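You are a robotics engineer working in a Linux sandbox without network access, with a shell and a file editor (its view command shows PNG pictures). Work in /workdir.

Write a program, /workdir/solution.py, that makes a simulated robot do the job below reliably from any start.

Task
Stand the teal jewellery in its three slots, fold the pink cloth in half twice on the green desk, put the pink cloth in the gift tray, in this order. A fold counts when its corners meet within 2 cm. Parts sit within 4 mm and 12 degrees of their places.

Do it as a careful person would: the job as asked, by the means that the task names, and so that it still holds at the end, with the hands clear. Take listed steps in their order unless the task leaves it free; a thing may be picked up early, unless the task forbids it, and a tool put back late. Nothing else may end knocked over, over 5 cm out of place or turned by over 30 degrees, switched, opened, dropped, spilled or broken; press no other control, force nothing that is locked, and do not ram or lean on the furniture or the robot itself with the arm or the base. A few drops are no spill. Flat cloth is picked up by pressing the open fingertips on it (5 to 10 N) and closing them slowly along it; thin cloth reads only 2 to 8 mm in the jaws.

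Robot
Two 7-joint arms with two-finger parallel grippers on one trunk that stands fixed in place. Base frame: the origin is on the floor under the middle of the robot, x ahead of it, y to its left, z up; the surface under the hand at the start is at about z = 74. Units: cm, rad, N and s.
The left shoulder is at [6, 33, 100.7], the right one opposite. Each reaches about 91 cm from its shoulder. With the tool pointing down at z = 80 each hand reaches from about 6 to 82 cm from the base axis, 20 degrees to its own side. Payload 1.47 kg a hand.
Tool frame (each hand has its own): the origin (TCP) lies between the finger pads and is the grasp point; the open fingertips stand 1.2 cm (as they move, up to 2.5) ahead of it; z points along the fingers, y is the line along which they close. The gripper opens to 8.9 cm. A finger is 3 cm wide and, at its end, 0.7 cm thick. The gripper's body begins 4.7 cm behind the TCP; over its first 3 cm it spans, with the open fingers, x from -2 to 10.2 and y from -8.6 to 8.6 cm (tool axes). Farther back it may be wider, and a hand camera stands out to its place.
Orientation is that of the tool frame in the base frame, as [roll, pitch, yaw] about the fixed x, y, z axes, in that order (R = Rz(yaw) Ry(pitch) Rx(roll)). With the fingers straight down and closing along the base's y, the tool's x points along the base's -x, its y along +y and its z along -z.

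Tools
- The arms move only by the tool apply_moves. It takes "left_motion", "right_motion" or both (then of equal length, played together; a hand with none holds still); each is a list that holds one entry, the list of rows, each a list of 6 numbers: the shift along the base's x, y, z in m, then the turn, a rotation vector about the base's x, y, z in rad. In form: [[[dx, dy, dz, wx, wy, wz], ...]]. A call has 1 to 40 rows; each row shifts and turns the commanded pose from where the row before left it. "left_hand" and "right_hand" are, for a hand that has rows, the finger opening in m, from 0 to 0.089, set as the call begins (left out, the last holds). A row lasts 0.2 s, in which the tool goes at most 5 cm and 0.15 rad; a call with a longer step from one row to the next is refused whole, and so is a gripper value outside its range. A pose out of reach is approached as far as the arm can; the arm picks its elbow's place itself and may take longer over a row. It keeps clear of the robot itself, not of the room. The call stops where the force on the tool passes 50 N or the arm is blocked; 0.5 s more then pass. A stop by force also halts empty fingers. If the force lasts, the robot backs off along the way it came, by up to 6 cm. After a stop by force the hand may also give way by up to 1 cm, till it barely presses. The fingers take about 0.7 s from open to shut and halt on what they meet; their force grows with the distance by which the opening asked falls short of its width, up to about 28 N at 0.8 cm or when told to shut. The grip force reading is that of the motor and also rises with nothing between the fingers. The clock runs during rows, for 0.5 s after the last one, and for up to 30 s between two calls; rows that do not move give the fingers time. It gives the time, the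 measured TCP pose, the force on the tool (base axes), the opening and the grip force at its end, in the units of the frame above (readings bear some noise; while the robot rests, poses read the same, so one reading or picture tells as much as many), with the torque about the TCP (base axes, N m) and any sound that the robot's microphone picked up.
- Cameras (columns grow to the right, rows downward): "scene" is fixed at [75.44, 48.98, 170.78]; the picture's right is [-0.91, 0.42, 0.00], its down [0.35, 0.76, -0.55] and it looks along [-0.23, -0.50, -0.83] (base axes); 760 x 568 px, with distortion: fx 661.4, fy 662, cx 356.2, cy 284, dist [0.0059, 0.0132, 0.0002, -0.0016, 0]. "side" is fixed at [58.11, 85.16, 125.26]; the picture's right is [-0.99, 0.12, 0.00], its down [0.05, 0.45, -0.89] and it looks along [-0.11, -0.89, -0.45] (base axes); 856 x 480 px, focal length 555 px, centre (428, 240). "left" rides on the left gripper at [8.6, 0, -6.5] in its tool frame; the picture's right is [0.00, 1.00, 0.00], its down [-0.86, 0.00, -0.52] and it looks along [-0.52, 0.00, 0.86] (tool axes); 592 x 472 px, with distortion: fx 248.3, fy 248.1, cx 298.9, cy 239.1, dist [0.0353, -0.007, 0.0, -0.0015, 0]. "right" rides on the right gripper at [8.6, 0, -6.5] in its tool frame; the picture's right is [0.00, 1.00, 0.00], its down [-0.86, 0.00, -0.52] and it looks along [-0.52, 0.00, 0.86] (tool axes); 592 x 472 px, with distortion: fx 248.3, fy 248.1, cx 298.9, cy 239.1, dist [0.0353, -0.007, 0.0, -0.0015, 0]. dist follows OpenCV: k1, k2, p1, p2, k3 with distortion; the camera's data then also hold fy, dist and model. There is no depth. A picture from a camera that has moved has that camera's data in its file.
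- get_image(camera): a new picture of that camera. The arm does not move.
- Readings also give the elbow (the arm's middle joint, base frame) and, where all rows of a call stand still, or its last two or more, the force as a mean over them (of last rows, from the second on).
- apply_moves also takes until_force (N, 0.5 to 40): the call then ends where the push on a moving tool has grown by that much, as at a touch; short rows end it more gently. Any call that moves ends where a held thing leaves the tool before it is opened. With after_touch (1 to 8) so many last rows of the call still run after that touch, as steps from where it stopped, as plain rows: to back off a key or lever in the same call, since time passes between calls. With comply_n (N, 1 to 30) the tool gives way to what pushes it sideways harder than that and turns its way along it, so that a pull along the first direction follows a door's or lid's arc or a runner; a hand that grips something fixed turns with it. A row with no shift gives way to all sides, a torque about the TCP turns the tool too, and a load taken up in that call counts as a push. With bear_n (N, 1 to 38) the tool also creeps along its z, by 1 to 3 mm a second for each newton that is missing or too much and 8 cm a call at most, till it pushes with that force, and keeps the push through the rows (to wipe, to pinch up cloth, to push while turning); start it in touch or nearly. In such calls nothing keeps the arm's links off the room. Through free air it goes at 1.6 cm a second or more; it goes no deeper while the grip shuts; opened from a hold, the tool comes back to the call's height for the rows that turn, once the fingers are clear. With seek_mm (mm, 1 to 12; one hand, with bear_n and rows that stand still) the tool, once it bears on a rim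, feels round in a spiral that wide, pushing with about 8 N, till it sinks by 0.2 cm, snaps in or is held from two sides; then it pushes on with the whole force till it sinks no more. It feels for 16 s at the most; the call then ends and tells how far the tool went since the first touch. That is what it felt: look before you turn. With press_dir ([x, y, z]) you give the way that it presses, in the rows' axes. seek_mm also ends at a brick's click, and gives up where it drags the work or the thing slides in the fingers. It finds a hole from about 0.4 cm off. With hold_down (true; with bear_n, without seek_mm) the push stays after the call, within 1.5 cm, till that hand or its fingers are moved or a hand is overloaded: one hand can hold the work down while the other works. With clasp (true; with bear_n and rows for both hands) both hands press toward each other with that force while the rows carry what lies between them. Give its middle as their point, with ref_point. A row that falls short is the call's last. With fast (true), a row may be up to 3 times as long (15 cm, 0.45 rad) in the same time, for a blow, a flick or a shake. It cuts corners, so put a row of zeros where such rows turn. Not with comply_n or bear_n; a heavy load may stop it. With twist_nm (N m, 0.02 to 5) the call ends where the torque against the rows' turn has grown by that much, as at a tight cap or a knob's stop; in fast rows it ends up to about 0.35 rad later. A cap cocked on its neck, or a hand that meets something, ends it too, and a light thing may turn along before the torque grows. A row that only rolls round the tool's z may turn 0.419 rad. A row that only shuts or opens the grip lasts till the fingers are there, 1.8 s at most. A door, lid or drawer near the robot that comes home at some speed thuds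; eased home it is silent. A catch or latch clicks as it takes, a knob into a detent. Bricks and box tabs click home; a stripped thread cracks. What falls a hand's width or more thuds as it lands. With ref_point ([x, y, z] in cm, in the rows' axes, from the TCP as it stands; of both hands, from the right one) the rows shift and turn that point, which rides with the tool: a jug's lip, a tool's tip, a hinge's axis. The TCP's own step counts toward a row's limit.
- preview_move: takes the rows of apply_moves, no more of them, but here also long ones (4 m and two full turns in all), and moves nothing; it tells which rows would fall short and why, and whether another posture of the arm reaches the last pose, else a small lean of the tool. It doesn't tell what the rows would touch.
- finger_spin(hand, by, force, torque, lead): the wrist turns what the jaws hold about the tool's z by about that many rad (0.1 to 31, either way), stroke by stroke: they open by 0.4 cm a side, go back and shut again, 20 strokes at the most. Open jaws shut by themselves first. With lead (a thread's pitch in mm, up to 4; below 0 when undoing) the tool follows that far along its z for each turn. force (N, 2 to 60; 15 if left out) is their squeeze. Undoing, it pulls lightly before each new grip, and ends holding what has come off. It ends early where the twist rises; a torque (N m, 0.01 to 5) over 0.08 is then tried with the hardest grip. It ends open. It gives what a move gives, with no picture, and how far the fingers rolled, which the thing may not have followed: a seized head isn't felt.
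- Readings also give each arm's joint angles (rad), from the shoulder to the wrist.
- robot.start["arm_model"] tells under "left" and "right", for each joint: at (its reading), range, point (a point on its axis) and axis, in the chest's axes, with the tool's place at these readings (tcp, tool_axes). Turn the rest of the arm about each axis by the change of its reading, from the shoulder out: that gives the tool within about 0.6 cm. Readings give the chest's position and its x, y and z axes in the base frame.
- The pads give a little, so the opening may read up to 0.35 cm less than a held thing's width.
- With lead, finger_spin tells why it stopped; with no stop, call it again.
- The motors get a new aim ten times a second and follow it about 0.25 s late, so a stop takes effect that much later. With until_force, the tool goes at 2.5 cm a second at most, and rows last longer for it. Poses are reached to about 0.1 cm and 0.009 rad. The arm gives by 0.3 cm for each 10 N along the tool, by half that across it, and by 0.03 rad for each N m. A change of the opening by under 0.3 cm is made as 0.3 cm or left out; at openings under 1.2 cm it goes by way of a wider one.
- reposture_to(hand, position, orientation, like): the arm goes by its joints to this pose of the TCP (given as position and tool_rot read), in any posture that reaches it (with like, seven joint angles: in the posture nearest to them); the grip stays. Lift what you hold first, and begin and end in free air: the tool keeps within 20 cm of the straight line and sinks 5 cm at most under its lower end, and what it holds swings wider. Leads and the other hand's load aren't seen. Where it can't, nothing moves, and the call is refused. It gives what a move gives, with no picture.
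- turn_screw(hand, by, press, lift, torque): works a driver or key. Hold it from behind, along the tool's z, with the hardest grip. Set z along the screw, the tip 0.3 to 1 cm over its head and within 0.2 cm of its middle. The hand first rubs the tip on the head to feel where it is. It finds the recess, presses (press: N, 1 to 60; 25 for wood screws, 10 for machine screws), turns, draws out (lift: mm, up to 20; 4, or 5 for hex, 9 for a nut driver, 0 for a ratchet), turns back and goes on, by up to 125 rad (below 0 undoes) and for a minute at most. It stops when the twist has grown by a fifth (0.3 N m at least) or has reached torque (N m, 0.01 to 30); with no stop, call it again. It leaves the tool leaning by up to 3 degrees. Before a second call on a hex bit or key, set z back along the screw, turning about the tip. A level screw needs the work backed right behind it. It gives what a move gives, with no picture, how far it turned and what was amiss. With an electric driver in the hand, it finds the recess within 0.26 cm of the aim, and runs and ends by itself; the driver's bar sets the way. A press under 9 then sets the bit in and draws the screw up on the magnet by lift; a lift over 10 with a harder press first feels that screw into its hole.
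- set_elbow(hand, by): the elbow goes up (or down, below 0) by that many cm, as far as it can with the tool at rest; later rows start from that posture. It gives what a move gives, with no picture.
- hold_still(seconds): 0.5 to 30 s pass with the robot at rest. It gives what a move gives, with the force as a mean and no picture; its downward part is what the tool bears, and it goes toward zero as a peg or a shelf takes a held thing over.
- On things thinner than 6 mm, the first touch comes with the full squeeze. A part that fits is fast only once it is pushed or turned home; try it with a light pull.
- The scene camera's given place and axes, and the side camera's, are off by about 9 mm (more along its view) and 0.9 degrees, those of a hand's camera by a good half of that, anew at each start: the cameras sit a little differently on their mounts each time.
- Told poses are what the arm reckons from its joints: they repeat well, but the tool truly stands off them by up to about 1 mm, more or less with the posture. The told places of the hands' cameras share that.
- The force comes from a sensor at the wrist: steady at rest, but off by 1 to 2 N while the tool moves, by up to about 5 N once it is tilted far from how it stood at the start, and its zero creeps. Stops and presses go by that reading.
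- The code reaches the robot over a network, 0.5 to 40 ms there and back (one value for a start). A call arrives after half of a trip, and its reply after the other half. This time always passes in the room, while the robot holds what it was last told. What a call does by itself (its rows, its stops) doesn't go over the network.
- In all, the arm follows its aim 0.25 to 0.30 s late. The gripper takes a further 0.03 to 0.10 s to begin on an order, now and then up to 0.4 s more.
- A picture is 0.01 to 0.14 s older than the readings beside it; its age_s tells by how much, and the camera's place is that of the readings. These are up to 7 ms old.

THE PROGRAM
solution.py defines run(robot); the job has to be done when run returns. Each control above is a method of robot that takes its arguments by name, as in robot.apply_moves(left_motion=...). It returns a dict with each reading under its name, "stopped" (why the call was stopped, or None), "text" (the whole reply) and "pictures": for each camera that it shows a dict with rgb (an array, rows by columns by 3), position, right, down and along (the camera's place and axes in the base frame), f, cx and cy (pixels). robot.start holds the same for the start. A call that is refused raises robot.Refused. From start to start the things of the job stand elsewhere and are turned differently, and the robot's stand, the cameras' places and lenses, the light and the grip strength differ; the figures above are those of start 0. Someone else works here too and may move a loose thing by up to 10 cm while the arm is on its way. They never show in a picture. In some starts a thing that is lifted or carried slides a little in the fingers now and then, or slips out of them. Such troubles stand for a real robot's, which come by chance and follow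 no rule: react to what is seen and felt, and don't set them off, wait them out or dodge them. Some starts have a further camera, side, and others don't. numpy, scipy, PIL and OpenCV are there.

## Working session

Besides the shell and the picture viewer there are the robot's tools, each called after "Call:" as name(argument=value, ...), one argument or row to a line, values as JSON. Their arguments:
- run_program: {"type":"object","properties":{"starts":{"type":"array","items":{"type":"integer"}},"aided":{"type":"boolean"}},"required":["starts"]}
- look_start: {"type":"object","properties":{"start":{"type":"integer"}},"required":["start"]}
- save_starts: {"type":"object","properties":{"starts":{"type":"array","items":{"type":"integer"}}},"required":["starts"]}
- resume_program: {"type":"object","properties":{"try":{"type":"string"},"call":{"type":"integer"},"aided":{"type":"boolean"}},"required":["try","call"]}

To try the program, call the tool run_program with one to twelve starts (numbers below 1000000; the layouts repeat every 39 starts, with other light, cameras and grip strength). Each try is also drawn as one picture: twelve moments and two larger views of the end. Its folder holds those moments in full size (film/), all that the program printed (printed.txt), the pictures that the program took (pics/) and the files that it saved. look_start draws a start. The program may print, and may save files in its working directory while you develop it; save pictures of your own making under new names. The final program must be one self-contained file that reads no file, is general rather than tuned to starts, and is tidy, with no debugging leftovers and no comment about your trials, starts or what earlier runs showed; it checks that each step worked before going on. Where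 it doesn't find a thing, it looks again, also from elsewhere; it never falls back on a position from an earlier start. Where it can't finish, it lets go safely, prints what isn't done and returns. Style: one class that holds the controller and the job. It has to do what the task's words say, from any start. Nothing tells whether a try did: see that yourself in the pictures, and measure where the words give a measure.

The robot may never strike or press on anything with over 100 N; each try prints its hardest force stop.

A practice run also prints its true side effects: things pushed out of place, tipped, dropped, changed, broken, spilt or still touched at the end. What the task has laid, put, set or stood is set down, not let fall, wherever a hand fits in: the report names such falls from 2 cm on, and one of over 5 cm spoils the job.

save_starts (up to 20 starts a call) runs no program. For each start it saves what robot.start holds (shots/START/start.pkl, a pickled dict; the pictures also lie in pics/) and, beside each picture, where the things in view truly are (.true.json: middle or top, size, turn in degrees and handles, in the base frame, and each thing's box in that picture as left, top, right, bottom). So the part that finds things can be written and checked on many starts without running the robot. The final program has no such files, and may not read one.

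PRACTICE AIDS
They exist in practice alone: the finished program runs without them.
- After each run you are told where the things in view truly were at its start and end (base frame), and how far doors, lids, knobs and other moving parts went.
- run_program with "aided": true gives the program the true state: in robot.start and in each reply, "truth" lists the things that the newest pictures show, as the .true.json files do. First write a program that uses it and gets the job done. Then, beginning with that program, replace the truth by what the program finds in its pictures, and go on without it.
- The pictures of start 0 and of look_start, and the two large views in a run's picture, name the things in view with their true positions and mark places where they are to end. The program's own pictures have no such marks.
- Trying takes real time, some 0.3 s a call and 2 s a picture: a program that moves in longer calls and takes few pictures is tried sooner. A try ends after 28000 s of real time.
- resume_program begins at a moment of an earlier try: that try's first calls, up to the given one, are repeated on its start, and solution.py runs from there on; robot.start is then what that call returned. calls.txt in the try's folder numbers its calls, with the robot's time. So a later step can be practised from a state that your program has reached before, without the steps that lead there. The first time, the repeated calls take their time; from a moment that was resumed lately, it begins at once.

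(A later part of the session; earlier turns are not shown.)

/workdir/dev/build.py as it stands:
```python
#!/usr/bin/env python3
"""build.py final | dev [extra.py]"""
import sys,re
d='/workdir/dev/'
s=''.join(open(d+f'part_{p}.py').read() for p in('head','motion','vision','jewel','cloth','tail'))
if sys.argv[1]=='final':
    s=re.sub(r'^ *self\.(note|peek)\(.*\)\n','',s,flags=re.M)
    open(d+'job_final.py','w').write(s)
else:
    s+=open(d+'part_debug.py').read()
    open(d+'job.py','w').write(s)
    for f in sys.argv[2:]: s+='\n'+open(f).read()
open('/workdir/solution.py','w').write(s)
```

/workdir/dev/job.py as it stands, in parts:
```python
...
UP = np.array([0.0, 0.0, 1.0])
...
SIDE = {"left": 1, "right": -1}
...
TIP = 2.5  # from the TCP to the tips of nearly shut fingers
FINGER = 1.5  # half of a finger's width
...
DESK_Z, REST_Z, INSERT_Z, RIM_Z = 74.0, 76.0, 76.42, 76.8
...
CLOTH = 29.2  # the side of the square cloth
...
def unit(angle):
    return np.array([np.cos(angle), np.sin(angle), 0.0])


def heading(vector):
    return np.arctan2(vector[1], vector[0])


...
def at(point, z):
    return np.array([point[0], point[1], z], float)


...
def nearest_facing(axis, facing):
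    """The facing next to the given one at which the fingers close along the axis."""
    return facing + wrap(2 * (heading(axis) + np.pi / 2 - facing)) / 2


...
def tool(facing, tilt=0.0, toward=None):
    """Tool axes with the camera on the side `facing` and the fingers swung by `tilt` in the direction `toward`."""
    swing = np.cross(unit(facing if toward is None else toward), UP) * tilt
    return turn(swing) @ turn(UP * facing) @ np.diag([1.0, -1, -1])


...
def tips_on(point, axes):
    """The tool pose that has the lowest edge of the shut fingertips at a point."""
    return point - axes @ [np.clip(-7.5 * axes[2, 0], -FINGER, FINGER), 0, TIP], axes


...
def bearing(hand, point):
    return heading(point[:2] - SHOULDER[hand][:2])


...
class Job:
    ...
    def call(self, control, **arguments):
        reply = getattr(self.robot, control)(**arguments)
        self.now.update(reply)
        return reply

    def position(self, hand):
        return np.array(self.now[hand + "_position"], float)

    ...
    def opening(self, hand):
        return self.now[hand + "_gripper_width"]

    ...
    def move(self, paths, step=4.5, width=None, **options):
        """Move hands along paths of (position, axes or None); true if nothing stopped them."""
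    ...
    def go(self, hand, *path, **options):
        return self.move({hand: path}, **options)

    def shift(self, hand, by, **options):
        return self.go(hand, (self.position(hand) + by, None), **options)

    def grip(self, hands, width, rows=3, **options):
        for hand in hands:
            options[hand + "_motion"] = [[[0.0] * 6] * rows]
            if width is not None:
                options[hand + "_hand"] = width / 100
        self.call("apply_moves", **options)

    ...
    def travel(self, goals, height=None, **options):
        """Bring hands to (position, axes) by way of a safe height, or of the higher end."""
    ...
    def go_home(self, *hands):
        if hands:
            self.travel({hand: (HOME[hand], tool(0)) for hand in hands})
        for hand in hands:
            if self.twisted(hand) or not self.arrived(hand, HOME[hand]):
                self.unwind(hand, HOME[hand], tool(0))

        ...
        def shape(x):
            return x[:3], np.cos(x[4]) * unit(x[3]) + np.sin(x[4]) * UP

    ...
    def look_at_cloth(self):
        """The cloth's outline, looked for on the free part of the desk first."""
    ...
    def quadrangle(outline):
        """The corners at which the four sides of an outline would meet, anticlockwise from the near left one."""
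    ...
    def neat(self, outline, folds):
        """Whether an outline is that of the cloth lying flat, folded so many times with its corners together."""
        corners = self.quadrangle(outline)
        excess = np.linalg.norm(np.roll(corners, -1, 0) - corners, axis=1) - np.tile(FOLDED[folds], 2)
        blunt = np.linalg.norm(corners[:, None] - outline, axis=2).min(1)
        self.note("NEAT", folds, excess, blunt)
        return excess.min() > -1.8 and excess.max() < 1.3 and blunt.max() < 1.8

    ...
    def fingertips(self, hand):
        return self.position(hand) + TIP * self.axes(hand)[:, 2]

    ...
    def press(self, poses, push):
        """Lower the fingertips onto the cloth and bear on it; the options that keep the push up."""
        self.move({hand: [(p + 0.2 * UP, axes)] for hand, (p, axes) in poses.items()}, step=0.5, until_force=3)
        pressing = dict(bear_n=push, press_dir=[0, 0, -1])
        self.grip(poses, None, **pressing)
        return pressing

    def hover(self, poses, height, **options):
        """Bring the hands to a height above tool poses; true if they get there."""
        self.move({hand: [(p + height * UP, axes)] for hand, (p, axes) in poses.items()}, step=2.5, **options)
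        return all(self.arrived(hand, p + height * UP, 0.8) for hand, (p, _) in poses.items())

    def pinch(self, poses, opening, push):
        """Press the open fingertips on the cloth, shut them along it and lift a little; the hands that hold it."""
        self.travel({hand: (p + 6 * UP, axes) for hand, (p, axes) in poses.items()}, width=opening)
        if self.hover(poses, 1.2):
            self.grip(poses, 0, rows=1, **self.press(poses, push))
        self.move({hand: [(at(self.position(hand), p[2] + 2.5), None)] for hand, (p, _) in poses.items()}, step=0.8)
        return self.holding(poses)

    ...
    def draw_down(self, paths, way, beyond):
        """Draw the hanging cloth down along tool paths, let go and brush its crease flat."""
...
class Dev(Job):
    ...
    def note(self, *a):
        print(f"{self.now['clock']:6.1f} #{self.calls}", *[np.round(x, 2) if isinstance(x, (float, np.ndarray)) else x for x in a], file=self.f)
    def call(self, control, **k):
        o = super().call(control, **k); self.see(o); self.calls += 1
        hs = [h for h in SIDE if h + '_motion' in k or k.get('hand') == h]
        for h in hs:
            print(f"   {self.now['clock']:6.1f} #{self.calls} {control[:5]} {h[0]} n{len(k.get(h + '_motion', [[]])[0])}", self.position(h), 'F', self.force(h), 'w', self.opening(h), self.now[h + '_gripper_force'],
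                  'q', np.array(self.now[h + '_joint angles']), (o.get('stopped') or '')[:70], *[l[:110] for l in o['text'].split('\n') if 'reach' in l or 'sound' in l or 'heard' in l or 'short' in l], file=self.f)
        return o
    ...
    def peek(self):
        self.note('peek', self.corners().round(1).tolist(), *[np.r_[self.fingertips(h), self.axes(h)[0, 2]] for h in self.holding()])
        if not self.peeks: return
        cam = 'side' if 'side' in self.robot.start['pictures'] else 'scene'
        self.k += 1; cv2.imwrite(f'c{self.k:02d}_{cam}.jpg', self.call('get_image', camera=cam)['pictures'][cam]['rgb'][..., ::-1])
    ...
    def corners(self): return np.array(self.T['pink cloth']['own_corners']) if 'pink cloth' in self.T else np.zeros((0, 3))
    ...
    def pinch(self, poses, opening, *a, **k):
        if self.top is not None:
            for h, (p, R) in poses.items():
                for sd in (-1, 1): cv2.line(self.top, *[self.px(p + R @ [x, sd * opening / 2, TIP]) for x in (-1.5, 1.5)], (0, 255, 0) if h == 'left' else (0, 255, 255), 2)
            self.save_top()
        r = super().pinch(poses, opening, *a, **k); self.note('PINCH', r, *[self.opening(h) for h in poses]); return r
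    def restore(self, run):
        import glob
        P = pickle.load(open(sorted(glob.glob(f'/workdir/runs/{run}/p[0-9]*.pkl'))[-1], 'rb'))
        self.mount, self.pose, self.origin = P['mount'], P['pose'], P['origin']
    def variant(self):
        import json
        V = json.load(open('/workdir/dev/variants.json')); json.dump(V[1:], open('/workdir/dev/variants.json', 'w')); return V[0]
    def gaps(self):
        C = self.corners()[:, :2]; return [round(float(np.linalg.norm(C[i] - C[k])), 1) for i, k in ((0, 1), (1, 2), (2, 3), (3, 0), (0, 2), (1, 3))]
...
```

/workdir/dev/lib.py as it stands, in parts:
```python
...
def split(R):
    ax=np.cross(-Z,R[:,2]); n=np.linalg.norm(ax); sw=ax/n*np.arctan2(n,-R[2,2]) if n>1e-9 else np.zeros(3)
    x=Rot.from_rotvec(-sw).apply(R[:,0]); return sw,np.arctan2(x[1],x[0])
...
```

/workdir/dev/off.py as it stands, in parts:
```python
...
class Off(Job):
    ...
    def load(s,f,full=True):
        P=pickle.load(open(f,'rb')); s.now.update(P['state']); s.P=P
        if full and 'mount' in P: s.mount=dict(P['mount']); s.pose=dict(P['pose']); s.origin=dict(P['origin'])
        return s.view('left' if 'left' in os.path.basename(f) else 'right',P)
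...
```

View /workdir/view/a.png

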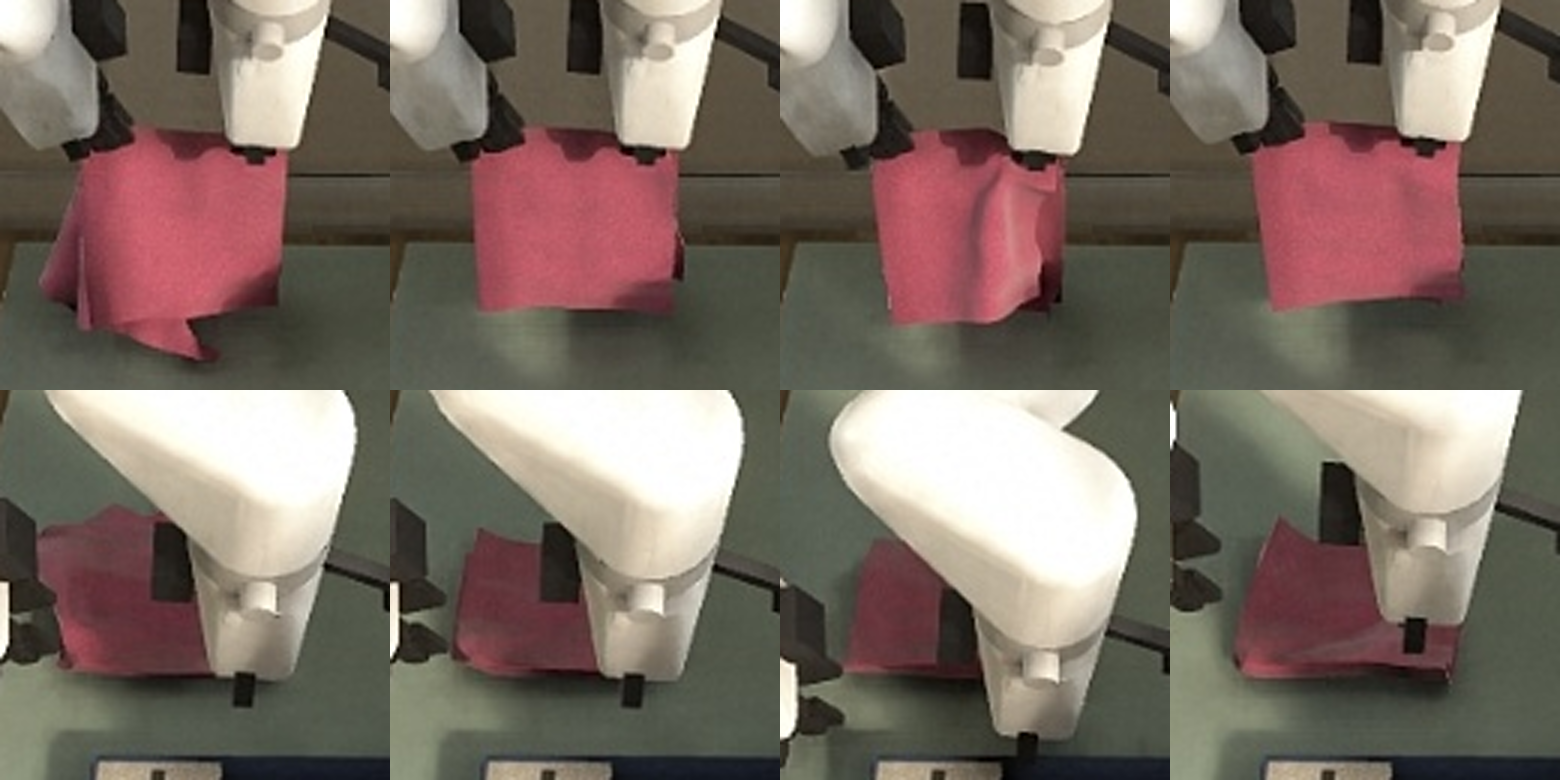

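```bash
cd /workdir; tail -5 runs/045_start101/calls.txt; echo; cat > dev/x8.py <<'E'
def swung(facing, *swings):
    v = sum(t * unit(a) for t, a in swings)
    return tool(facing, np.linalg.norm(v), heading(v))
def snap(j, h='right'):
    im = j.call('get_image', camera=h)['pictures'][h]['rgb']; j.k += 1
    cv2.imwrite(f'h{j.k:02d}.jpg', im[150:330, 180:420, ::-1])
def square(j):
    """corner list from the open corner, anticlockwise"""
    o = j.look_at_cloth(); j.neat(o, 2); q = j.quadrangle(o)
    return np.roll(q, -np.argmin(np.linalg.norm(q - j.corners().mean(0), axis=1)), 0)
def transfer(j, q, v):
    # q[0] open corner, q[2] centre corner; crease 2 is q[2]-q[3] here
    a, b = (q[2], q[3]) if v.get('side', 2) == 2 else (q[2], q[1])
    crease = a + (b - a) * v.get('along', 0.5)
    body = unit(heading(q.mean(0) - (a + b) / 2)) if v.get('along', 0.5) else unit(heading(q.mean(0) - a))
    w = v['w']; facing = nearest_facing(body, bearing('right', crease))
    P, R = tips_on(at(crease + v['inset'] * body, DESK_Z), tool(facing))
    j.go_home('left')
    poses = {'right': (P, R)}
    j.travel({'right': (P + 6 * UP, R)}, width=w); j.hover(poses, 1.2); snap(j)
    pr = j.press(poses, v['f']); snap(j)
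    if v.get('stage'): j.grip(poses, w / 2, rows=1, **pr); snap(j)
    j.grip(poses, 0, rows=1, **pr); snap(j)
    j.go('right', (at(j.position('right'), P[2] + 2.5), None), step=0.8); snap(j); j.note('PINCH', j.opening('right'))
    here = j.position('right'); hang = v.get('hang', 11.5)
    j.go('right', (here + 5 * body + 6 * UP, None), (at(here + 7 * body, DESK_Z + 24), None), step=2.5)
    way = -body; end = at(crease, DESK_Z) + 1.5 * body
    R2 = swung(facing, (np.radians(v.get('trail', 0)) + 1e-6, heading(body)))
    path = [(end - l * way + z * UP - TIP * R2[:, 2], R2) for l, z in ((16.3, hang + 3.5), (16.3, hang + 0.5), (11.3, hang - 0.7), (7.3, 7), (3.3, 3), (0, 1))]
    j.go('right', path[0], step=2.5)
    j.draw_down({'right': path[1:]}, way, 3)
def MAIN(j):
    v = j.variant(); j.restore(v['run']); j.peeks = False; j.note(v)
    j.shift('left', np.array([-2, 12, 6])); j.shift('right', np.array([0, -8, 10])); j.go_home('left'); j.go_home('right')
    q = square(j)
    for k in range(v.get('n', 2)):
        transfer(j, q, v); q = square(j); print(j.gaps(), np.linalg.norm(np.roll(q, -1, 0) - q, axis=1).round(1))
E
python3 dev/build.py dev dev/x8.py; python3 - <<'E'
import json
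B=dict(run='041_start101',n=2)
json.dump([dict(B,w=4,inset=1.0,f=10,stage=1),dict(B,w=6,inset=2.2,f=14,stage=1)],open('/workdir/dev/variants.json','w'))
E
```

```text
170 320.5 s get_image
171 321.9 s apply_moves
172 324.2 s apply_moves
173 325.6 s apply_moves
174 325.6 s get_image
```

Call:
resume_program(
  try="045_start101",
  call=174,
  aided=true,
)

```text
start 101: the program ran to its end; ended at 407 s after 53 calls; force stops 0; side effects: none; picture: runs/048_start101/film.png
truly, at the start (base frame, cm): blue gift tray middle [60.0, -20.8, 75.4], turned 90.0 degrees; teal resin bangle middle [43.8, 19.0, 78.2], turned 95.0 degrees; teal resin ring middle [44.4, 11.6, 76.5], turned 95.0 degrees; teal resin pendant middle [44.8, 6.3, 76.7], turned 95.0 degrees; pink cloth middle [62.6, 13.8, 75.7], its own corners [[65.6, 4.0, 74.1], [57.4, 11.2, 74.2], [65.5, 25.7, 74.1], [63.1, 23.5, 76.5]], 22% lying open; green desk top [59.9, -6.2, 74.0], turned -90.0 degrees; gift tray top [63.7, -20.7, 74.4], turned 90.0 degrees; jewellery rest middle [44.2, 13.7, 75.0], turned -85.0 degrees
truly, at the end (base frame, cm): blue gift tray middle [60.0, -20.8, 75.4], turned 90.0 degrees; teal resin bangle middle [42.4, -37.0, 78.2], turned 155.0 degrees; teal resin ring middle [49.0, -40.2, 76.5], turned 155.0 degrees; teal resin pendant middle [53.9, -42.5, 76.7], turned 154.0 degrees; pink cloth middle [49.9, 6.0, 74.5], its own corners [[54.8, 12.6, 74.1], [55.9, 13.7, 75.3], [56.6, 13.4, 75.4], [56.1, 12.9, 74.1]], 25% lying open; green desk top [59.9, -6.2, 74.0], turned -90.0 degrees; gift tray top [63.7, -20.7, 74.4], turned 90.0 degrees
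[1.2, 0.4, 1.1, 0.3, 0.8, 1.6] [14.8 14.4 14.7 14.9]
[1.6, 0.8, 0.7, 1.3, 2.0, 0.8] [15.1 14.5 14.3 14.4]
```

Call:
resume_program(
  try="045_start101",
  call=174,
  aided=true,
)

```text
start 101: the program ran to its end; ended at 400 s after 53 calls; force stops 0; side effects: none; picture: runs/049_start101/film.png
truly, at the start (base frame, cm): blue gift tray middle [60.0, -20.8, 75.4], turned 90.0 degrees; teal resin bangle middle [43.8, 19.0, 78.2], turned 95.0 degrees; teal resin ring middle [44.4, 11.6, 76.5], turned 95.0 degrees; teal resin pendant middle [44.8, 6.3, 76.7], turned 95.0 degrees; pink cloth middle [62.6, 13.8, 75.7], its own corners [[65.6, 4.0, 74.1], [57.4, 11.2, 74.2], [65.5, 25.7, 74.1], [63.1, 23.5, 76.5]], 22% lying open; green desk top [59.9, -6.2, 74.0], turned -90.0 degrees; gift tray top [63.7, -20.7, 74.4], turned 90.0 degrees; jewellery rest middle [44.2, 13.7, 75.0], turned -85.0 degrees
truly, at the end (base frame, cm): blue gift tray middle [60.0, -20.8, 75.4], turned 90.0 degrees; teal resin bangle middle [42.4, -37.0, 78.2], turned 155.0 degrees; teal resin ring middle [49.0, -40.2, 76.5], turned 155.0 degrees; teal resin pendant middle [53.9, -42.5, 76.7], turned 154.0 degrees; pink cloth middle [50.4, 0.9, 74.5], its own corners [[57.5, 8.1, 74.8], [55.9, 8.5, 74.8], [57.7, 5.7, 74.2], [57.8, 7.5, 74.1]], 24% lying open; green desk top [59.9, -6.2, 74.0], turned -90.0 degrees; gift tray top [63.7, -20.7, 74.4], turned 90.0 degrees
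[1.2, 1.7, 0.1, 0.8, 0.6, 1.8] [15.  13.3 14.3 13.8]
[1.6, 3.3, 1.8, 0.7, 2.4, 2.1] [14.9 13.1 14.2 14.2]
```

```bash
cd /workdir; cat > dev/snaps.py <<'E'
import sys,glob,cv2,numpy as np
rows=[]
for r in sys.argv[1:]:
    d=glob.glob(f'/workdir/runs/{r}_*')[0]; row=[]
    for f in sorted(glob.glob(d+'/[ch][0-9]*.jpg'),key=lambda f:int(f.split('/')[-1][1:3])):
        im=cv2.imread(f)
        if 'top' in f:
            if not row and rows and False: continue
            if not row: continue
            g=cv2.cvtColor(im,cv2.COLOR_BGR2RGB).astype(int); m=np.argwhere(g[...,0]>g[...,1]*1.3+10); c=np.clip(np.median(m,0).astype(int),95,305)
            row.append(cv2.resize(im[c[0]-95:c[0]+95,c[1]-95:c[1]+95],(210,210))); rows.append(np.hstack(row)); row=[]
        else: row.append(cv2.resize(im,(280,210),interpolation=cv2.INTER_CUBIC))
W=max(r.shape[1] for r in rows)
cv2.imwrite('/workdir/view/a.png',np.vstack([np.pad(r,((0,0),(0,W-r.shape[1]),(0,0))) for r in rows]))
E
python3 dev/snaps.py 048 049
```

```text
(no output)
```

View /workdir/view/a.png

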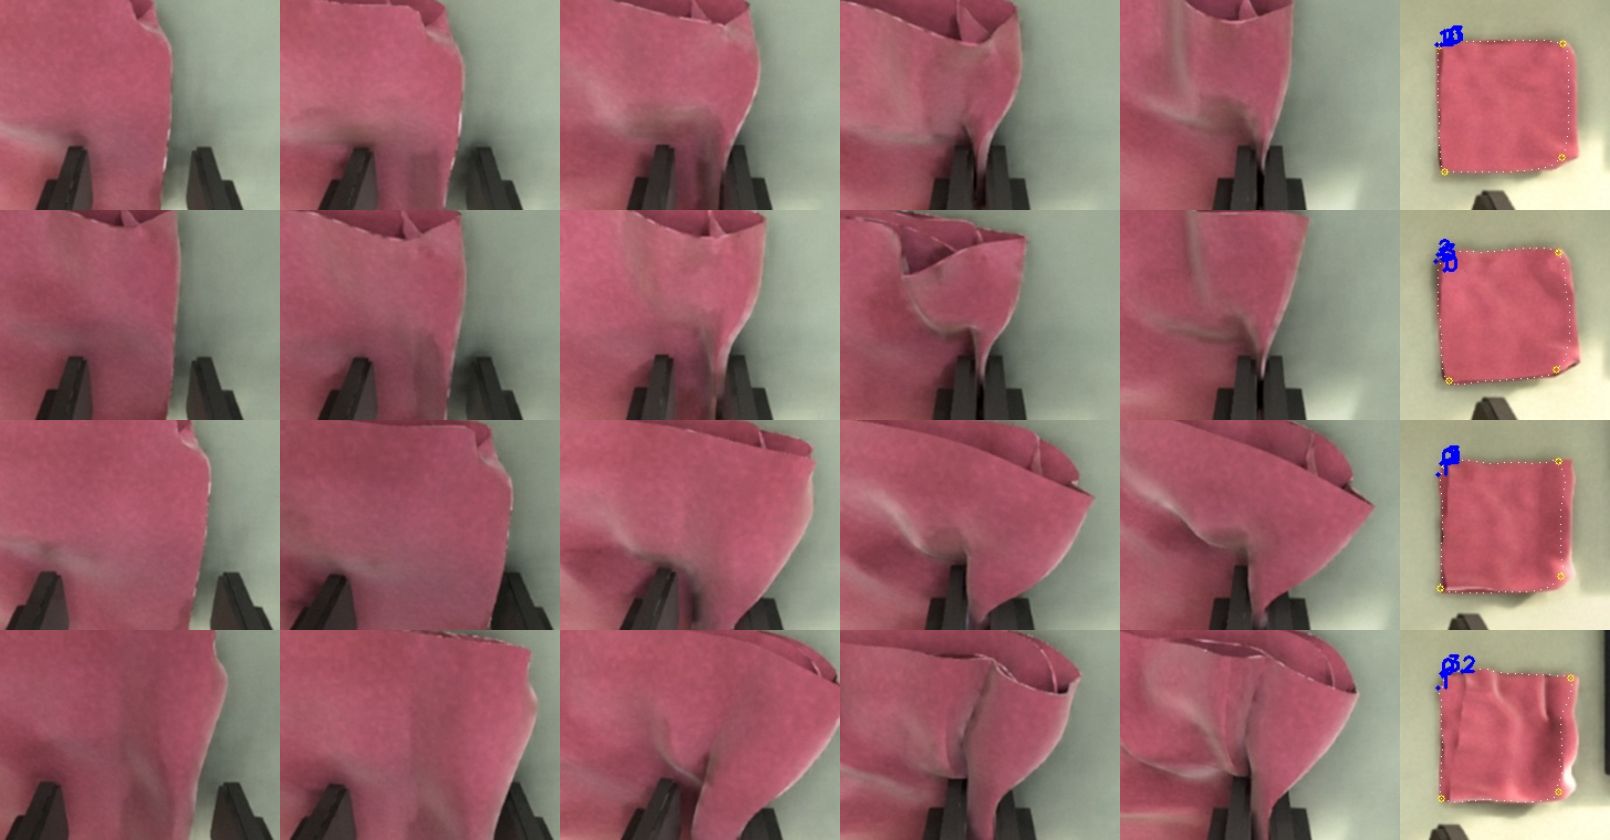

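```bash
cd /workdir; cat > dev/x7.py <<'E'
def swung(facing, *swings):
    v = sum(t * unit(a) for t, a in swings)
    return tool(facing, np.linalg.norm(v), heading(v))
def snap(j, h='left'):
    im = j.call('get_image', camera=h)['pictures'][h]['rgb']; j.k += 1
    cv2.imwrite(f'h{j.k:02d}.jpg', im[150:330, 180:420, ::-1])
def fold2(j, q, v):
    far, near = (q[2] + q[3]) / 2, (q[0] + q[1]) / 2
    line = unit(heading(far - near)); lean = dict(left=np.radians(v.get('lf', 5)), right=np.radians(v.get('ln', 20)))
    ins = dict(left=v.get('inf', 2.2), right=v.get('inn', 2.2)); w = v['w']
    poses = {}; flip = dict(left=0, right=v.get('flip', 0) * np.pi)
    for h, p in (('left', far), ('right', near)):
        f = heading(SIDE[h] * line); R = tool(f + flip[h], -lean[h], f)
        P, _ = tips_on(at(p - SIDE[h] * ins[h] * line + [0, v.get('dy', 0), 0], DESK_Z), R)
        P += unit(f) * abs(np.clip(-7.5 * R[2, 0], -FINGER, FINGER)) * 0.6
        poses[h] = (P, R)
    j.travel({h: (p + 7 * UP + 5 * SIDE[h] * line, R) for h, (p, R) in poses.items()}, width=w)
    j.travel({h: (p + 6 * UP, R) for h, (p, R) in poses.items()}); j.hover(poses, 1.2)
    if v.get('seq'):
        R_ = {'right': poses['right']}; L_ = {'left': poses['left']}
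        j.grip(R_, 0, rows=1, **j.press(R_, v['f'])); snap(j); j.peek()
        j.grip(L_, v['seq'], rows=1)
        pr = j.press(L_, v['f']); snap(j); j.grip(L_, 0, rows=1, **pr)
    else:
        snap(j); pr = j.press(poses, v['f']); snap(j); j.grip(poses, 0, rows=1, **pr)
    snap(j); j.peek()
    j.move({h: [(at(j.position(h), p[2] + 2.5), None)] for h, (p, _) in poses.items()}, step=0.8); snap(j)
    span = np.linalg.norm((j.fingertips('left') - j.fingertips('right'))[:2]) + v.get('taut', 0)
    way = unit(v.get('way', -np.pi / 2)); ln = unit(heading(way) + np.pi / 2)
    bench = j.bench(); hang = CLOTH / 2 + 0.7 - w / 2
    end = at(v['end'], DESK_Z); run = v.get('len', 22)
    pts = [end - l * way + z * UP for l, z in ((run, hang + 2), (0.65 * run, hang - 1.5), (0.45 * run, hang - 5), (4, 2), (0, 1.2))]
    paths = {}
    for h in SIDE:
        f = heading(SIDE[h] * ln); R = swung(f + flip[h], (-lean[h], f), (np.radians(v.get('trail', 0)), heading(-way)))
        paths[h] = [(p + SIDE[h] * span / 2 * ln - TIP * R[:, 2] + 1.0 * np.sin(lean[h]) * UP, R) for p in pts]
    j.move({h: [(at(j.position(h), path[0][0][2]), None), path[0]] for h, path in paths.items()}, step=2.5)
    j.draw_down(paths, way, w / 2 + 2)
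    j.move({h: [(j.position(h) + 4 * SIDE[h] * ln, None)] for h in SIDE})
def MAIN(j):
    v = j.variant(); j.restore(v['run']); j.note(v)
    q = j.quadrangle(pickle.load(open(f"/workdir/runs/{v['run']}/{v['top']}_top.pkl", 'rb'))['outline'])
    fold2(j, q, v); j.look_at_cloth()
    print(v, j.gaps())
E
python3 dev/build.py dev dev/x7.py; python3 - <<'E'
import json
B=dict(run='041_start101',top='c07',end=[48,2],w=4)
json.dump([dict(B,f=16,taut=0.3),dict(B,f=14,seq=3,taut=0.3),dict(B,f=16,flip=1,ln=40,lf=10,taut=0.3)],open('/workdir/dev/variants.json','w'))
E
```

```text
(no output)
```

Call:
resume_program(
  try="041_start101",
  call=158,
  aided=true,
)

```text
start 101: the program ran to its end; ended at 334 s after 21 calls; force stops 0; side effects: none; picture: runs/050_start101/film.png
truly, at the start (base frame, cm): blue gift tray middle [60.0, -20.8, 75.4], turned 90.0 degrees; teal resin bangle middle [43.8, 19.0, 78.2], turned 95.0 degrees; teal resin ring middle [44.4, 11.6, 76.5], turned 95.0 degrees; teal resin pendant middle [44.8, 6.3, 76.7], turned 95.0 degrees; pink cloth middle [62.6, 13.8, 75.7], its own corners [[65.6, 4.0, 74.1], [57.4, 11.2, 74.2], [65.5, 25.7, 74.1], [63.1, 23.5, 76.5]], 22% lying open; green desk top [59.9, -6.2, 74.0], turned -90.0 degrees; gift tray top [63.7, -20.7, 74.4], turned 90.0 degrees; jewellery rest middle [44.2, 13.7, 75.0], turned -85.0 degrees
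truly, at the end (base frame, cm): blue gift tray middle [60.0, -20.8, 75.4], turned 90.0 degrees; teal resin bangle middle [42.4, -37.0, 78.2], turned 155.0 degrees; teal resin ring middle [49.0, -40.2, 76.5], turned 155.0 degrees; teal resin pendant middle [53.9, -42.5, 76.7], turned 154.0 degrees; pink cloth middle [45.1, 9.2, 74.9], its own corners [[49.3, 13.4, 74.2], [36.2, 18.4, 74.1], [56.1, 13.4, 74.1], [54.9, 14.0, 74.1]], 33% lying open; green desk top [59.9, -6.2, 74.0], turned -90.0 degrees; gift tray top [63.7, -20.7, 74.4], turned 90.0 degrees
{'run': '041_start101', 'top': 'c07', 'end': [48, 2], 'w': 4, 'f': 16, 'taut': 0.3} [14.0, 20.5, 1.3, 5.6, 6.8, 19.2]
```

Call:
resume_program(
  try="041_start101",
  call=158,
  aided=true,
)

```text
start 101: the program ran to its end; ended at 341 s after 25 calls; force stops 0; side effects: none; picture: runs/051_start101/film.png
truly, at the start (base frame, cm): blue gift tray middle [60.0, -20.8, 75.4], turned 90.0 degrees; teal resin bangle middle [43.8, 19.0, 78.2], turned 95.0 degrees; teal resin ring middle [44.4, 11.6, 76.5], turned 95.0 degrees; teal resin pendant middle [44.8, 6.3, 76.7], turned 95.0 degrees; pink cloth middle [62.6, 13.8, 75.7], its own corners [[65.6, 4.0, 74.1], [57.4, 11.2, 74.2], [65.5, 25.7, 74.1], [63.1, 23.5, 76.5]], 22% lying open; green desk top [59.9, -6.2, 74.0], turned -90.0 degrees; gift tray top [63.7, -20.7, 74.4], turned 90.0 degrees; jewellery rest middle [44.2, 13.7, 75.0], turned -85.0 degrees
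truly, at the end (base frame, cm): blue gift tray middle [60.0, -20.8, 75.4], turned 90.0 degrees; teal resin bangle middle [42.4, -37.0, 78.2], turned 155.0 degrees; teal resin ring middle [49.0, -40.2, 76.5], turned 155.0 degrees; teal resin pendant middle [53.9, -42.5, 76.7], turned 154.0 degrees; pink cloth middle [47.1, 6.4, 74.5], its own corners [[51.6, 15.0, 74.1], [52.1, 14.9, 74.3], [54.3, 13.2, 74.1], [54.3, 12.3, 74.1]], 27% lying open; green desk top [59.9, -6.2, 74.0], turned -90.0 degrees; gift tray top [63.7, -20.7, 74.4], turned 90.0 degrees
{'run': '041_start101', 'top': 'c07', 'end': [48, 2], 'w': 4, 'f': 14, 'seq': 3, 'taut': 0.3} [0.5, 2.8, 0.9, 3.8, 3.2, 3.4]
```

Call:
resume_program(
  try="041_start101",
  call=158,
  aided=true,
)

```text
start 101: the program ran to its end; ended at 325 s after 20 calls; force stops 0; side effects: none; picture: runs/052_start101/film.png
truly, at the start (base frame, cm): blue gift tray middle [60.0, -20.8, 75.4], turned 90.0 degrees; teal resin bangle middle [43.8, 19.0, 78.2], turned 95.0 degrees; teal resin ring middle [44.4, 11.6, 76.5], turned 95.0 degrees; teal resin pendant middle [44.8, 6.3, 76.7], turned 95.0 degrees; pink cloth middle [62.6, 13.8, 75.7], its own corners [[65.6, 4.0, 74.1], [57.4, 11.2, 74.2], [65.5, 25.7, 74.1], [63.1, 23.5, 76.5]], 22% lying open; green desk top [59.9, -6.2, 74.0], turned -90.0 degrees; gift tray top [63.7, -20.7, 74.4], turned 90.0 degrees; jewellery rest middle [44.2, 13.7, 75.0], turned -85.0 degrees
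truly, at the end (base frame, cm): blue gift tray middle [60.0, -20.8, 75.4], turned 90.0 degrees; teal resin bangle middle [42.4, -37.0, 78.2], turned 155.0 degrees; teal resin ring middle [49.0, -40.2, 76.5], turned 155.0 degrees; teal resin pendant middle [53.9, -42.5, 76.7], turned 154.0 degrees; pink cloth middle [48.9, 6.4, 74.4], its own corners [[56.8, 12.5, 74.1], [55.9, 13.1, 74.2], [56.9, 12.2, 74.1], [57.4, 11.2, 74.1]], 27% lying open; green desk top [59.9, -6.2, 74.0], turned -90.0 degrees; gift tray top [63.7, -20.7, 74.4], turned 90.0 degrees
{'run': '041_start101', 'top': 'c07', 'end': [48, 2], 'w': 4, 'f': 16, 'flip': 1, 'ln': 40, 'lf': 10, 'taut': 0.3} [1.1, 1.3, 1.1, 1.4, 0.3, 2.4]
```

```bash
cd /workdir; python3 dev/snaps.py 050 051 052; for r in 050 051 052; do echo $r; grep -h "peek\|reach" runs/${r}_start101/log.txt | sed 's/ q \[.*\]//' | cut -c1-200; done
```

```text
050
 310.8 #9 peek [[54.6, -1.4, 74.4], [55.9, 23.9, 74.1], [55.7, 24.0, 74.1], [55.0, -1.0, 74.5]] [53.16 11.49 74.27 -0.07] [43.55 12.01 74.57  0.35]
 316.0 #13 peek [[48.6, 18.7, 75.3], [40.7, 23.7, 74.1], [55.1, 23.2, 76.9], [54.7, 22.9, 76.3]] [52.92 24.03 89.39 -0.09] [43.07 24.08 89.67  0.34]
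 320.3 #14 peek [[49.2, 13.4, 74.1], [35.3, 17.9, 74.1], [55.2, 14.6, 74.1], [54.7, 14.1, 74.1]] [52.89  1.92 75.29 -0.09] [43.1   1.9  75.49  0.34]
051
 310.4 #7 peek [[52.6, -2.8, 74.4], [54.1, 26.3, 74.1], [53.9, 26.4, 74.1], [53.1, -2.5, 74.5]] [43.29 12.13 74.62  0.35]
 319.6 #13 peek [[53.7, -1.5, 74.4], [55.9, 24.8, 74.1], [55.7, 24.9, 74.1], [54.0, -1.2, 74.4]] [53.06 11.45 74.27 -0.08] [43.47 12.1  74.73  0.35]
 325.2 #17 peek [[50.5, 23.1, 74.1], [52.1, 25.1, 74.1], [53.7, 24.0, 75.8], [54.1, 22.5, 75.6]] [52.88 23.95 89.36 -0.09] [43.11 24.02 89.63  0.34]
 329.4 #18 peek [[52.4, 16.3, 74.1], [53.0, 16.5, 74.2], [55.1, 14.9, 74.1], [54.9, 13.4, 74.1]] [52.93  2.02 75.26 -0.09] [43.09  2.01 75.66  0.34]
052
 307.3 #9 peek [[54.5, -1.6, 74.4], [56.4, 23.7, 74.1], [56.2, 23.8, 74.1], [54.9, -1.3, 74.5]] [52.96 11.3  74.38 -0.15] [43.13 12.23 75.07  0.65]
 313.7 #13 peek [[54.9, 22.3, 76.2], [54.3, 24.7, 75.5], [55.4, 25.4, 76.4], [56.3, 22.1, 77.0]] [52.95 23.99 89.46 -0.17] [43.04 23.97 89.95  0.64]
 317.9 #14 peek [[55.8, 14.3, 74.1], [54.9, 14.9, 74.1], [55.6, 14.6, 74.1], [56.6, 13.0, 74.1]] [52.99  2.08 75.34 -0.17] [43.04  1.98 75.86  0.64]
```

View /workdir/view/a.png

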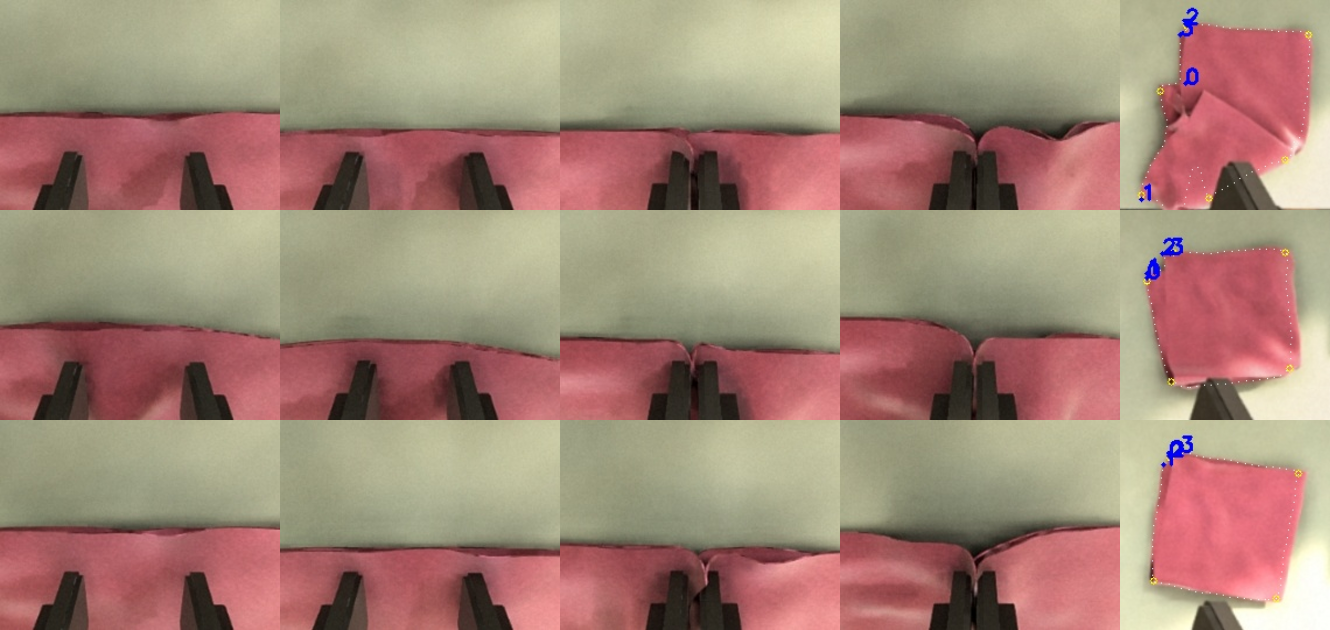

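```bash
cd /workdir; for r in 050 051 052; do echo $r; grep -h "apply l" runs/${r}_start101/log.txt | sed 's/ q \[.*\]//' | sed -n '5,10p' | cut -c1-100; done; echo; cat runs/041_start*/log.txt | grep "apply [lr] n1 " | awk '{for(i=1;i<=NF;i++) if($i=="w") if ($(i+1)<1.5) printf "%s/%s ", $(i+1), $(i+2)}'
```

```text
050
    305.2 #6 apply l n3 [53.24 11.49 76.67] F [-1.8  1.8 15.3] w 4.06 2.5 
    310.8 #8 apply l n1 [53.33 11.5  76.76] F [-0.3  1.4 15.7] w 0.31 5.8 
    312.2 #10 apply l n4 [52.91 11.63 77.96] F [0.7 0.4 0.6] w 0.23 3.5 
    315.0 #12 apply l n11 [53.12 24.06 91.85] F [0.1 0.7 0.3] w 0.23 3.1 
    320.3 #14 apply l n18 [53.11  1.93 77.78] F [0.7 0.4 0.6] w 0.23 3.5 
    321.8 #15 apply l n3 [53.12  1.93 77.79] F [1.  0.5 0.6] w 2.3 0.0 
051
    312.9 #9 apply l n3 [53.02 11.61 76.83] F [1.  0.3 1.8] w 2.96 0.0 stopped in row 3 (left hand):
    314.1 #10 apply l n3 [53.17 11.51 76.77] F [-1.7  0.8 12.6] w 3.0 0.8 
    319.6 #12 apply l n1 [53.26 11.46 76.76] F [-2.4  0.6 14.2] w 0.31 4.6 
    321.3 #14 apply l n3 [53.01 11.64 78.24] F [0.8 0.3 0.3] w 0.16 27.6 
    324.2 #16 apply l n11 [53.07 23.99 91.86] F [0.7 0.4 0.8] w 0.16 27.8 
    329.4 #18 apply l n18 [53.15  2.02 77.75] F [0.7 0.7 1. ] w 0.16 27.3 
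052
    301.8 #6 apply l n3 [53.21 11.43 76.77] F [-1.8  1.1 15.3] w 4.06 2.3 
    307.3 #8 apply l n1 [53.34 11.31 76.85] F [ 0.2 -0.7 15.7] w 0.43 5.2 
    310.0 #10 apply l n4 [52.98 11.59 77.99] F [0.9 0.3 0.6] w 0.2 28.0 
    312.7 #12 apply l n11 [53.34 23.98 91.92] F [0.1 0.3 0.5] w 0.2 27.7 
    317.9 #14 apply l n18 [53.42  2.08 77.8 ] F [-1.3  0.7  0.7] w 0.2 28.0 
    319.2 #15 apply l n3 [53.42  2.08 77.79] F [0.9 0.4 0.6] w 2.3 0.1 

0.47/5.6 0.35/8.9 0.27/8.5 0.0/0.0 0.27/8.1 0.2/26.7 0.2/28.0 0.51/27.5 0.0/23.3 0.2/28.3 0.62/4.3 0.35/10.0 0.23/5.7 0.23/6.1 0.39/8.3 0.27/27.9 0.23/12.4 0.35/5.0 0.94/27.8 0.27/7.6 0.2/12.5 0.2/28.4 0.31/4.3 0.22/28.0 0.37/21.1 0.22/28.1 0.41/10.2 0.33/10.0 0.59/3.8 0.22/27.8 0.3/11.7 0.96/27.9 0.33/27.8 0.55/5.0 0.41/9.0 0.33/27.9 0.37/9.7 0.7/5.1 0.22/27.9 0.48/27.5 0.89/27.8 0.96/25.1 0.22/26.8 0.37/7.0 0.41/26.8 0.41/4.0 0.22/11.6 0.22/8.9 0.33/5.5 0.22/6.3 0.22/6.4 0.7/19.8 0.11/27.0 0.3/26.8 0.37/27.7 0.55/19.8 0.3/7.1 0.3/12.9 0.15/6.8 0.7/18.9 0.18/10.9 0.04/26.8 0.96/25.8 0.29/8.6 0.96/28.0 0.24/10.7 0.2/28.0 0.2/11.1 0.24/3.6 0.24/27.6 0.6/5.1 0.16/28.1 0.29/10.7 
```

```bash
cd /workdir; cat > dev/x9.py <<'E'
def MAIN(j):
    def say(t): print(t, j.now['clock'], *[(j.opening(h), j.now[h + '_gripper_force']) for h in SIDE])
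    v = dict(run='041_start101', top='c07', end=[48, 2], w=4, f=16, taut=0.3); j.restore(v['run'])
    q = j.quadrangle(pickle.load(open(f"/workdir/runs/{v['run']}/{v['top']}_top.pkl", 'rb'))['outline'])
    grip = j.grip
    def g(hands, width, rows=3, **o):
        grip(hands, width, rows, **o)
        if width == 0:
            say('shut'); print(j.now['text'][:700])
            j.move({h: [(j.position(h) + 0.6 * UP, None)] for h in SIDE}); say('eased')
            grip(hands, None, 5); say('waited')
            grip(hands, 0, 1); say('again1')
            grip(hands, 0, 5); say('again5')
    j.grip = g
    fold2(j, q, v); j.peeks = True; j.peek(); j.peek(); print(j.gaps())
E
python3 dev/build.py dev dev/x7.py dev/x9.py
```

```text
(no output)
```

Call:
resume_program(
  try="041_start101",
  call=158,
  aided=true,
)

```text
start 101: the program ran to its end; ended at 329 s after 23 calls; force stops 0; side effects: none; picture: runs/053_start101/film.png
truly, at the start (base frame, cm): blue gift tray middle [60.0, -20.8, 75.4], turned 90.0 degrees; teal resin bangle middle [43.8, 19.0, 78.2], turned 95.0 degrees; teal resin ring middle [44.4, 11.6, 76.5], turned 95.0 degrees; teal resin pendant middle [44.8, 6.3, 76.7], turned 95.0 degrees; pink cloth middle [62.6, 13.8, 75.7], its own corners [[65.6, 4.0, 74.1], [57.4, 11.2, 74.2], [65.5, 25.7, 74.1], [63.1, 23.5, 76.5]], 22% lying open; green desk top [59.9, -6.2, 74.0], turned -90.0 degrees; gift tray top [63.7, -20.7, 74.4], turned 90.0 degrees; jewellery rest middle [44.2, 13.7, 75.0], turned -85.0 degrees
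truly, at the end (base frame, cm): blue gift tray middle [60.0, -20.8, 75.4], turned 90.0 degrees; teal resin bangle middle [42.4, -37.0, 78.2], turned 155.0 degrees; teal resin ring middle [49.0, -40.2, 76.5], turned 155.0 degrees; teal resin pendant middle [53.9, -42.5, 76.7], turned 154.0 degrees; pink cloth middle [46.3, 9.2, 75.0], its own corners [[50.4, 12.9, 74.1], [50.1, 16.0, 77.3], [56.9, 13.2, 74.1], [56.1, 13.0, 74.1]], 29% lying open; green desk top [59.9, -6.2, 74.0], turned -90.0 degrees; gift tray top [63.7, -20.7, 74.4], turned 90.0 degrees; jewellery rest middle [47.1, -39.3, 75.0], turned -25.0 degrees; pattern card middle [73.4, 14.3, 54.3], turned -90.0 degrees
shut 310.4 (0.2, 27.3) (0.39, 7.1)
clock: 310.4
left_position: [53.27, 11.42, 76.74]
left_tool_rot: [3.136, 0.065, -0.007]
left_ft_force: [-0.4, 0.0, 15.1]
left_torque: [-0.05, 0.01, -0.01]
left_gripper_width: 0.2
left_gripper_force: 27.3
left_joint angles: [0.414, 0.497, 0.005, 1.979, 0.044, 0.723, 0.379]
left_elbow: [23.0, 25.5, 123.88]
right_position: [42.67, 12.02, 76.9]
right_tool_rot: [3.136, 0.359, 3.138]
right_ft_force: [1.9, -1.1, 15.5]
right_torque: [-0.04, 0.04, 0.01]
right_gripper_width: 0.39
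right_gripper_force: 7.1
right_joint angles: [0.611, 0.593, 0.361, 1.927, -0.916, 0.613, -1.491]
right_elbow: [21.69, -19.8, 122.28]
left joints allow a turn about the tool's z of: [4.189, -3.142]
right joints allow a turn ab
eased 311.1 (0.2, 27.6) (0.39, 6.5)
waited 312.7 (0.2, 28.2) (0.39, 6.5)
again1 313.4 (0.2, 28.2) (0.39, 6.3)
again5 314.9 (0.2, 28.4) (0.39, 6.4)
[3.1, 7.4, 0.8, 5.7, 6.5, 6.7]
```

```bash
cd /workdir; cat > dev/x10.py <<'E'
def snap(j, h='right'):
    im = j.call('get_image', camera=h)['pictures'][h]['rgb']; j.k += 1
    cv2.imwrite(f'h{j.k:02d}.jpg', im[110:380, 120:480, ::-1])
def scene(j, c):
    S = j.call('get_image', camera='scene')['pictures']['scene']; d = c - S['position']; z = d @ S['along']
    u, w = int(S['cx'] + S['f'] * d @ S['right'] / z), int(S['cy'] + S['f'] * d @ S['down'] / z); j.k += 1
    cv2.imwrite(f'h{j.k:02d}.jpg', np.pad(S['rgb'], ((100, 100), (100, 100), (0, 0)))[w + 40:w + 160, u + 20:u + 180, ::-1])
def square(j):
    o = j.look_at_cloth(); j.neat(o, 2); q = j.quadrangle(o)
    return np.roll(q, -np.argmin(np.linalg.norm(q - j.corners().mean(0), axis=1)), 0)
def relay(j, C, H, inward, v):
    s, w = v['s'], v['w']; along = unit(heading(H - C)); p = at(C + s * along + v.get('inset', 0) * inward, DESK_Z)
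    skew = np.arctan((7.3 - s) / 7.3); way = -(np.cos(skew) * inward + np.sin(skew) * along)
    facing = nearest_facing(inward, bearing('right', p)); P, R = tips_on(p, tool(facing))
    j.go_home('left'); j.pinch({'right': (P, R)}, w, v['f']) if not v.get('drag') else None
    end = at(v['end'], DESK_Z)
    if v.get('drag'):
        poses = {'right': (P, R)}; j.travel({'right': (P + 6 * UP, R)}, width=w); j.hover(poses, 1.2); j.grip(poses, 0, rows=1, **j.press(poses, v['f']))
        snap(j); j.go('right', (P + 0.8 * UP, R), (P + 0.8 * UP + v['drag'] * way, R), step=1.5); scene(j, p + v['drag'] * way); snap(j)
        j.draw_down({'right': [(P + 1 * UP + v['drag'] * way, R)]}, -inward, 3); return
    snap(j); hang = np.hypot(14.6 - s, 14.6) * np.cos(np.arctan((14.6 - s) / 14.6) - skew) + 0.5 - w / 2; hang = v.get('hang', hang)
    def pose(l, z):
        R = tool(facing, skew * v.get('tilt', 0.85) * min(max(z - 2, 0) / (hang - 2), 1), heading(-along)); return end - l * way + z * UP - TIP * R[:, 2], R
    here = j.position('right'); run = v.get('len', 1.7) * hang
    j.go('right', (here + (3 * inward if v.get('inset') else 0) + 6 * UP, None), (at(here, DESK_Z + hang + 6), pose(run, hang)[1]), pose(run, hang + 2), step=2.5)
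    j.call('hold_still', seconds=0.5); scene(j, end - run * way + 8 * UP); snap(j)
    j.draw_down({'right': [pose(0.7 * run, hang - 1.5), pose(0.48 * run, 0.62 * hang), pose(4, 2), pose(0, 1.1)]}, -inward, w / 2 + 1.5)
def MAIN(j):
    V = j.variant(); j.restore(V['run']); j.note(V)
    q = j.quadrangle(pickle.load(open(f"/workdir/runs/{V['run']}/{V['top']}_top.pkl", 'rb'))['outline'])
    C, H = (q[0] + q[1]) / 2, (q[2] + q[3]) / 2; inward = unit(heading(H - C) + np.pi / 2)
    for v in V['ops']:
        relay(j, C, H, inward, v); q = square(j); print(v, j.gaps(), np.linalg.norm(np.roll(q, -1, 0) - q, axis=1).round(1))
        C, H = q[2], q[v.get('next', 3)]; inward = unit(heading(H - C) + np.pi / 2); inward *= np.sign((q[0] - C) @ inward)
E
python3 dev/build.py dev dev/x10.py; python3 - <<'E'
import json
B=dict(run='041_start101',top='c07')
json.dump([dict(B,ops=[dict(s=2.4,w=5,f=12,end=[44,2]),dict(s=2.4,w=4,f=10,inset=1,end=[44,2]),dict(s=7.3,w=4,f=10,inset=1,end=[48,2])]),
 dict(B,ops=[dict(s=6,w=6,f=12,end=[58,14]),dict(s=2.4,w=4,f=10,inset=1,drag=18,end=[44,2]),dict(s=4.8,w=4,f=10,inset=1,end=[46,2])])],open('/workdir/dev/variants.json','w'))
E
```

```text
(no output)
```

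Call:
resume_program(
  try="041_start101",
  call=158,
  aided=true,
)

```text
start 101: the program ran to its end; ended at 373 s after 57 calls; force stops 0; side effects: none; picture: runs/054_start101/film.png
truly, at the start (base frame, cm): blue gift tray middle [60.0, -20.8, 75.4], turned 90.0 degrees; teal resin bangle middle [43.8, 19.0, 78.2], turned 95.0 degrees; teal resin ring middle [44.4, 11.6, 76.5], turned 95.0 degrees; teal resin pendant middle [44.8, 6.3, 76.7], turned 95.0 degrees; pink cloth middle [62.6, 13.8, 75.7], its own corners [[65.6, 4.0, 74.1], [57.4, 11.2, 74.2], [65.5, 25.7, 74.1], [63.1, 23.5, 76.5]], 22% lying open; green desk top [59.9, -6.2, 74.0], turned -90.0 degrees; gift tray top [63.7, -20.7, 74.4], turned 90.0 degrees; jewellery rest middle [44.2, 13.7, 75.0], turned -85.0 degrees
truly, at the end (base frame, cm): blue gift tray middle [60.0, -20.8, 75.4], turned 90.0 degrees; teal resin bangle middle [42.4, -37.0, 78.2], turned 155.0 degrees; teal resin ring middle [49.0, -40.2, 76.5], turned 155.0 degrees; teal resin pendant middle [53.9, -42.5, 76.7], turned 154.0 degrees; pink cloth middle [48.2, 4.6, 74.9], its own corners [[47.8, 8.0, 74.1], [52.5, 15.6, 74.1], [54.0, 14.9, 74.1], [48.6, 4.9, 74.0]], 30% lying open; green desk top [59.9, -6.2, 74.0], turned -90.0 degrees; gift tray top [63.7, -20.7, 74.4], turned 90.0 degrees
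{'s': 2.4, 'w': 5, 'f': 12, 'end': [44, 2]} [3.8, 0.4, 4.8, 2.2, 3.7, 4.6] [ 8.6 13.6 17.7 13.7]
{'s': 2.4, 'w': 4, 'f': 10, 'inset': 1, 'end': [44, 2]} [6.0, 1.7, 5.3, 3.2, 5.0, 5.4] [ 7.3 15.2 17.4 14.2]
{'s': 7.3, 'w': 4, 'f': 10, 'inset': 1, 'end': [48, 2]} [8.9, 1.7, 11.4, 3.2, 9.3, 11.4] [12.6 18.  16.9 16.2]
```

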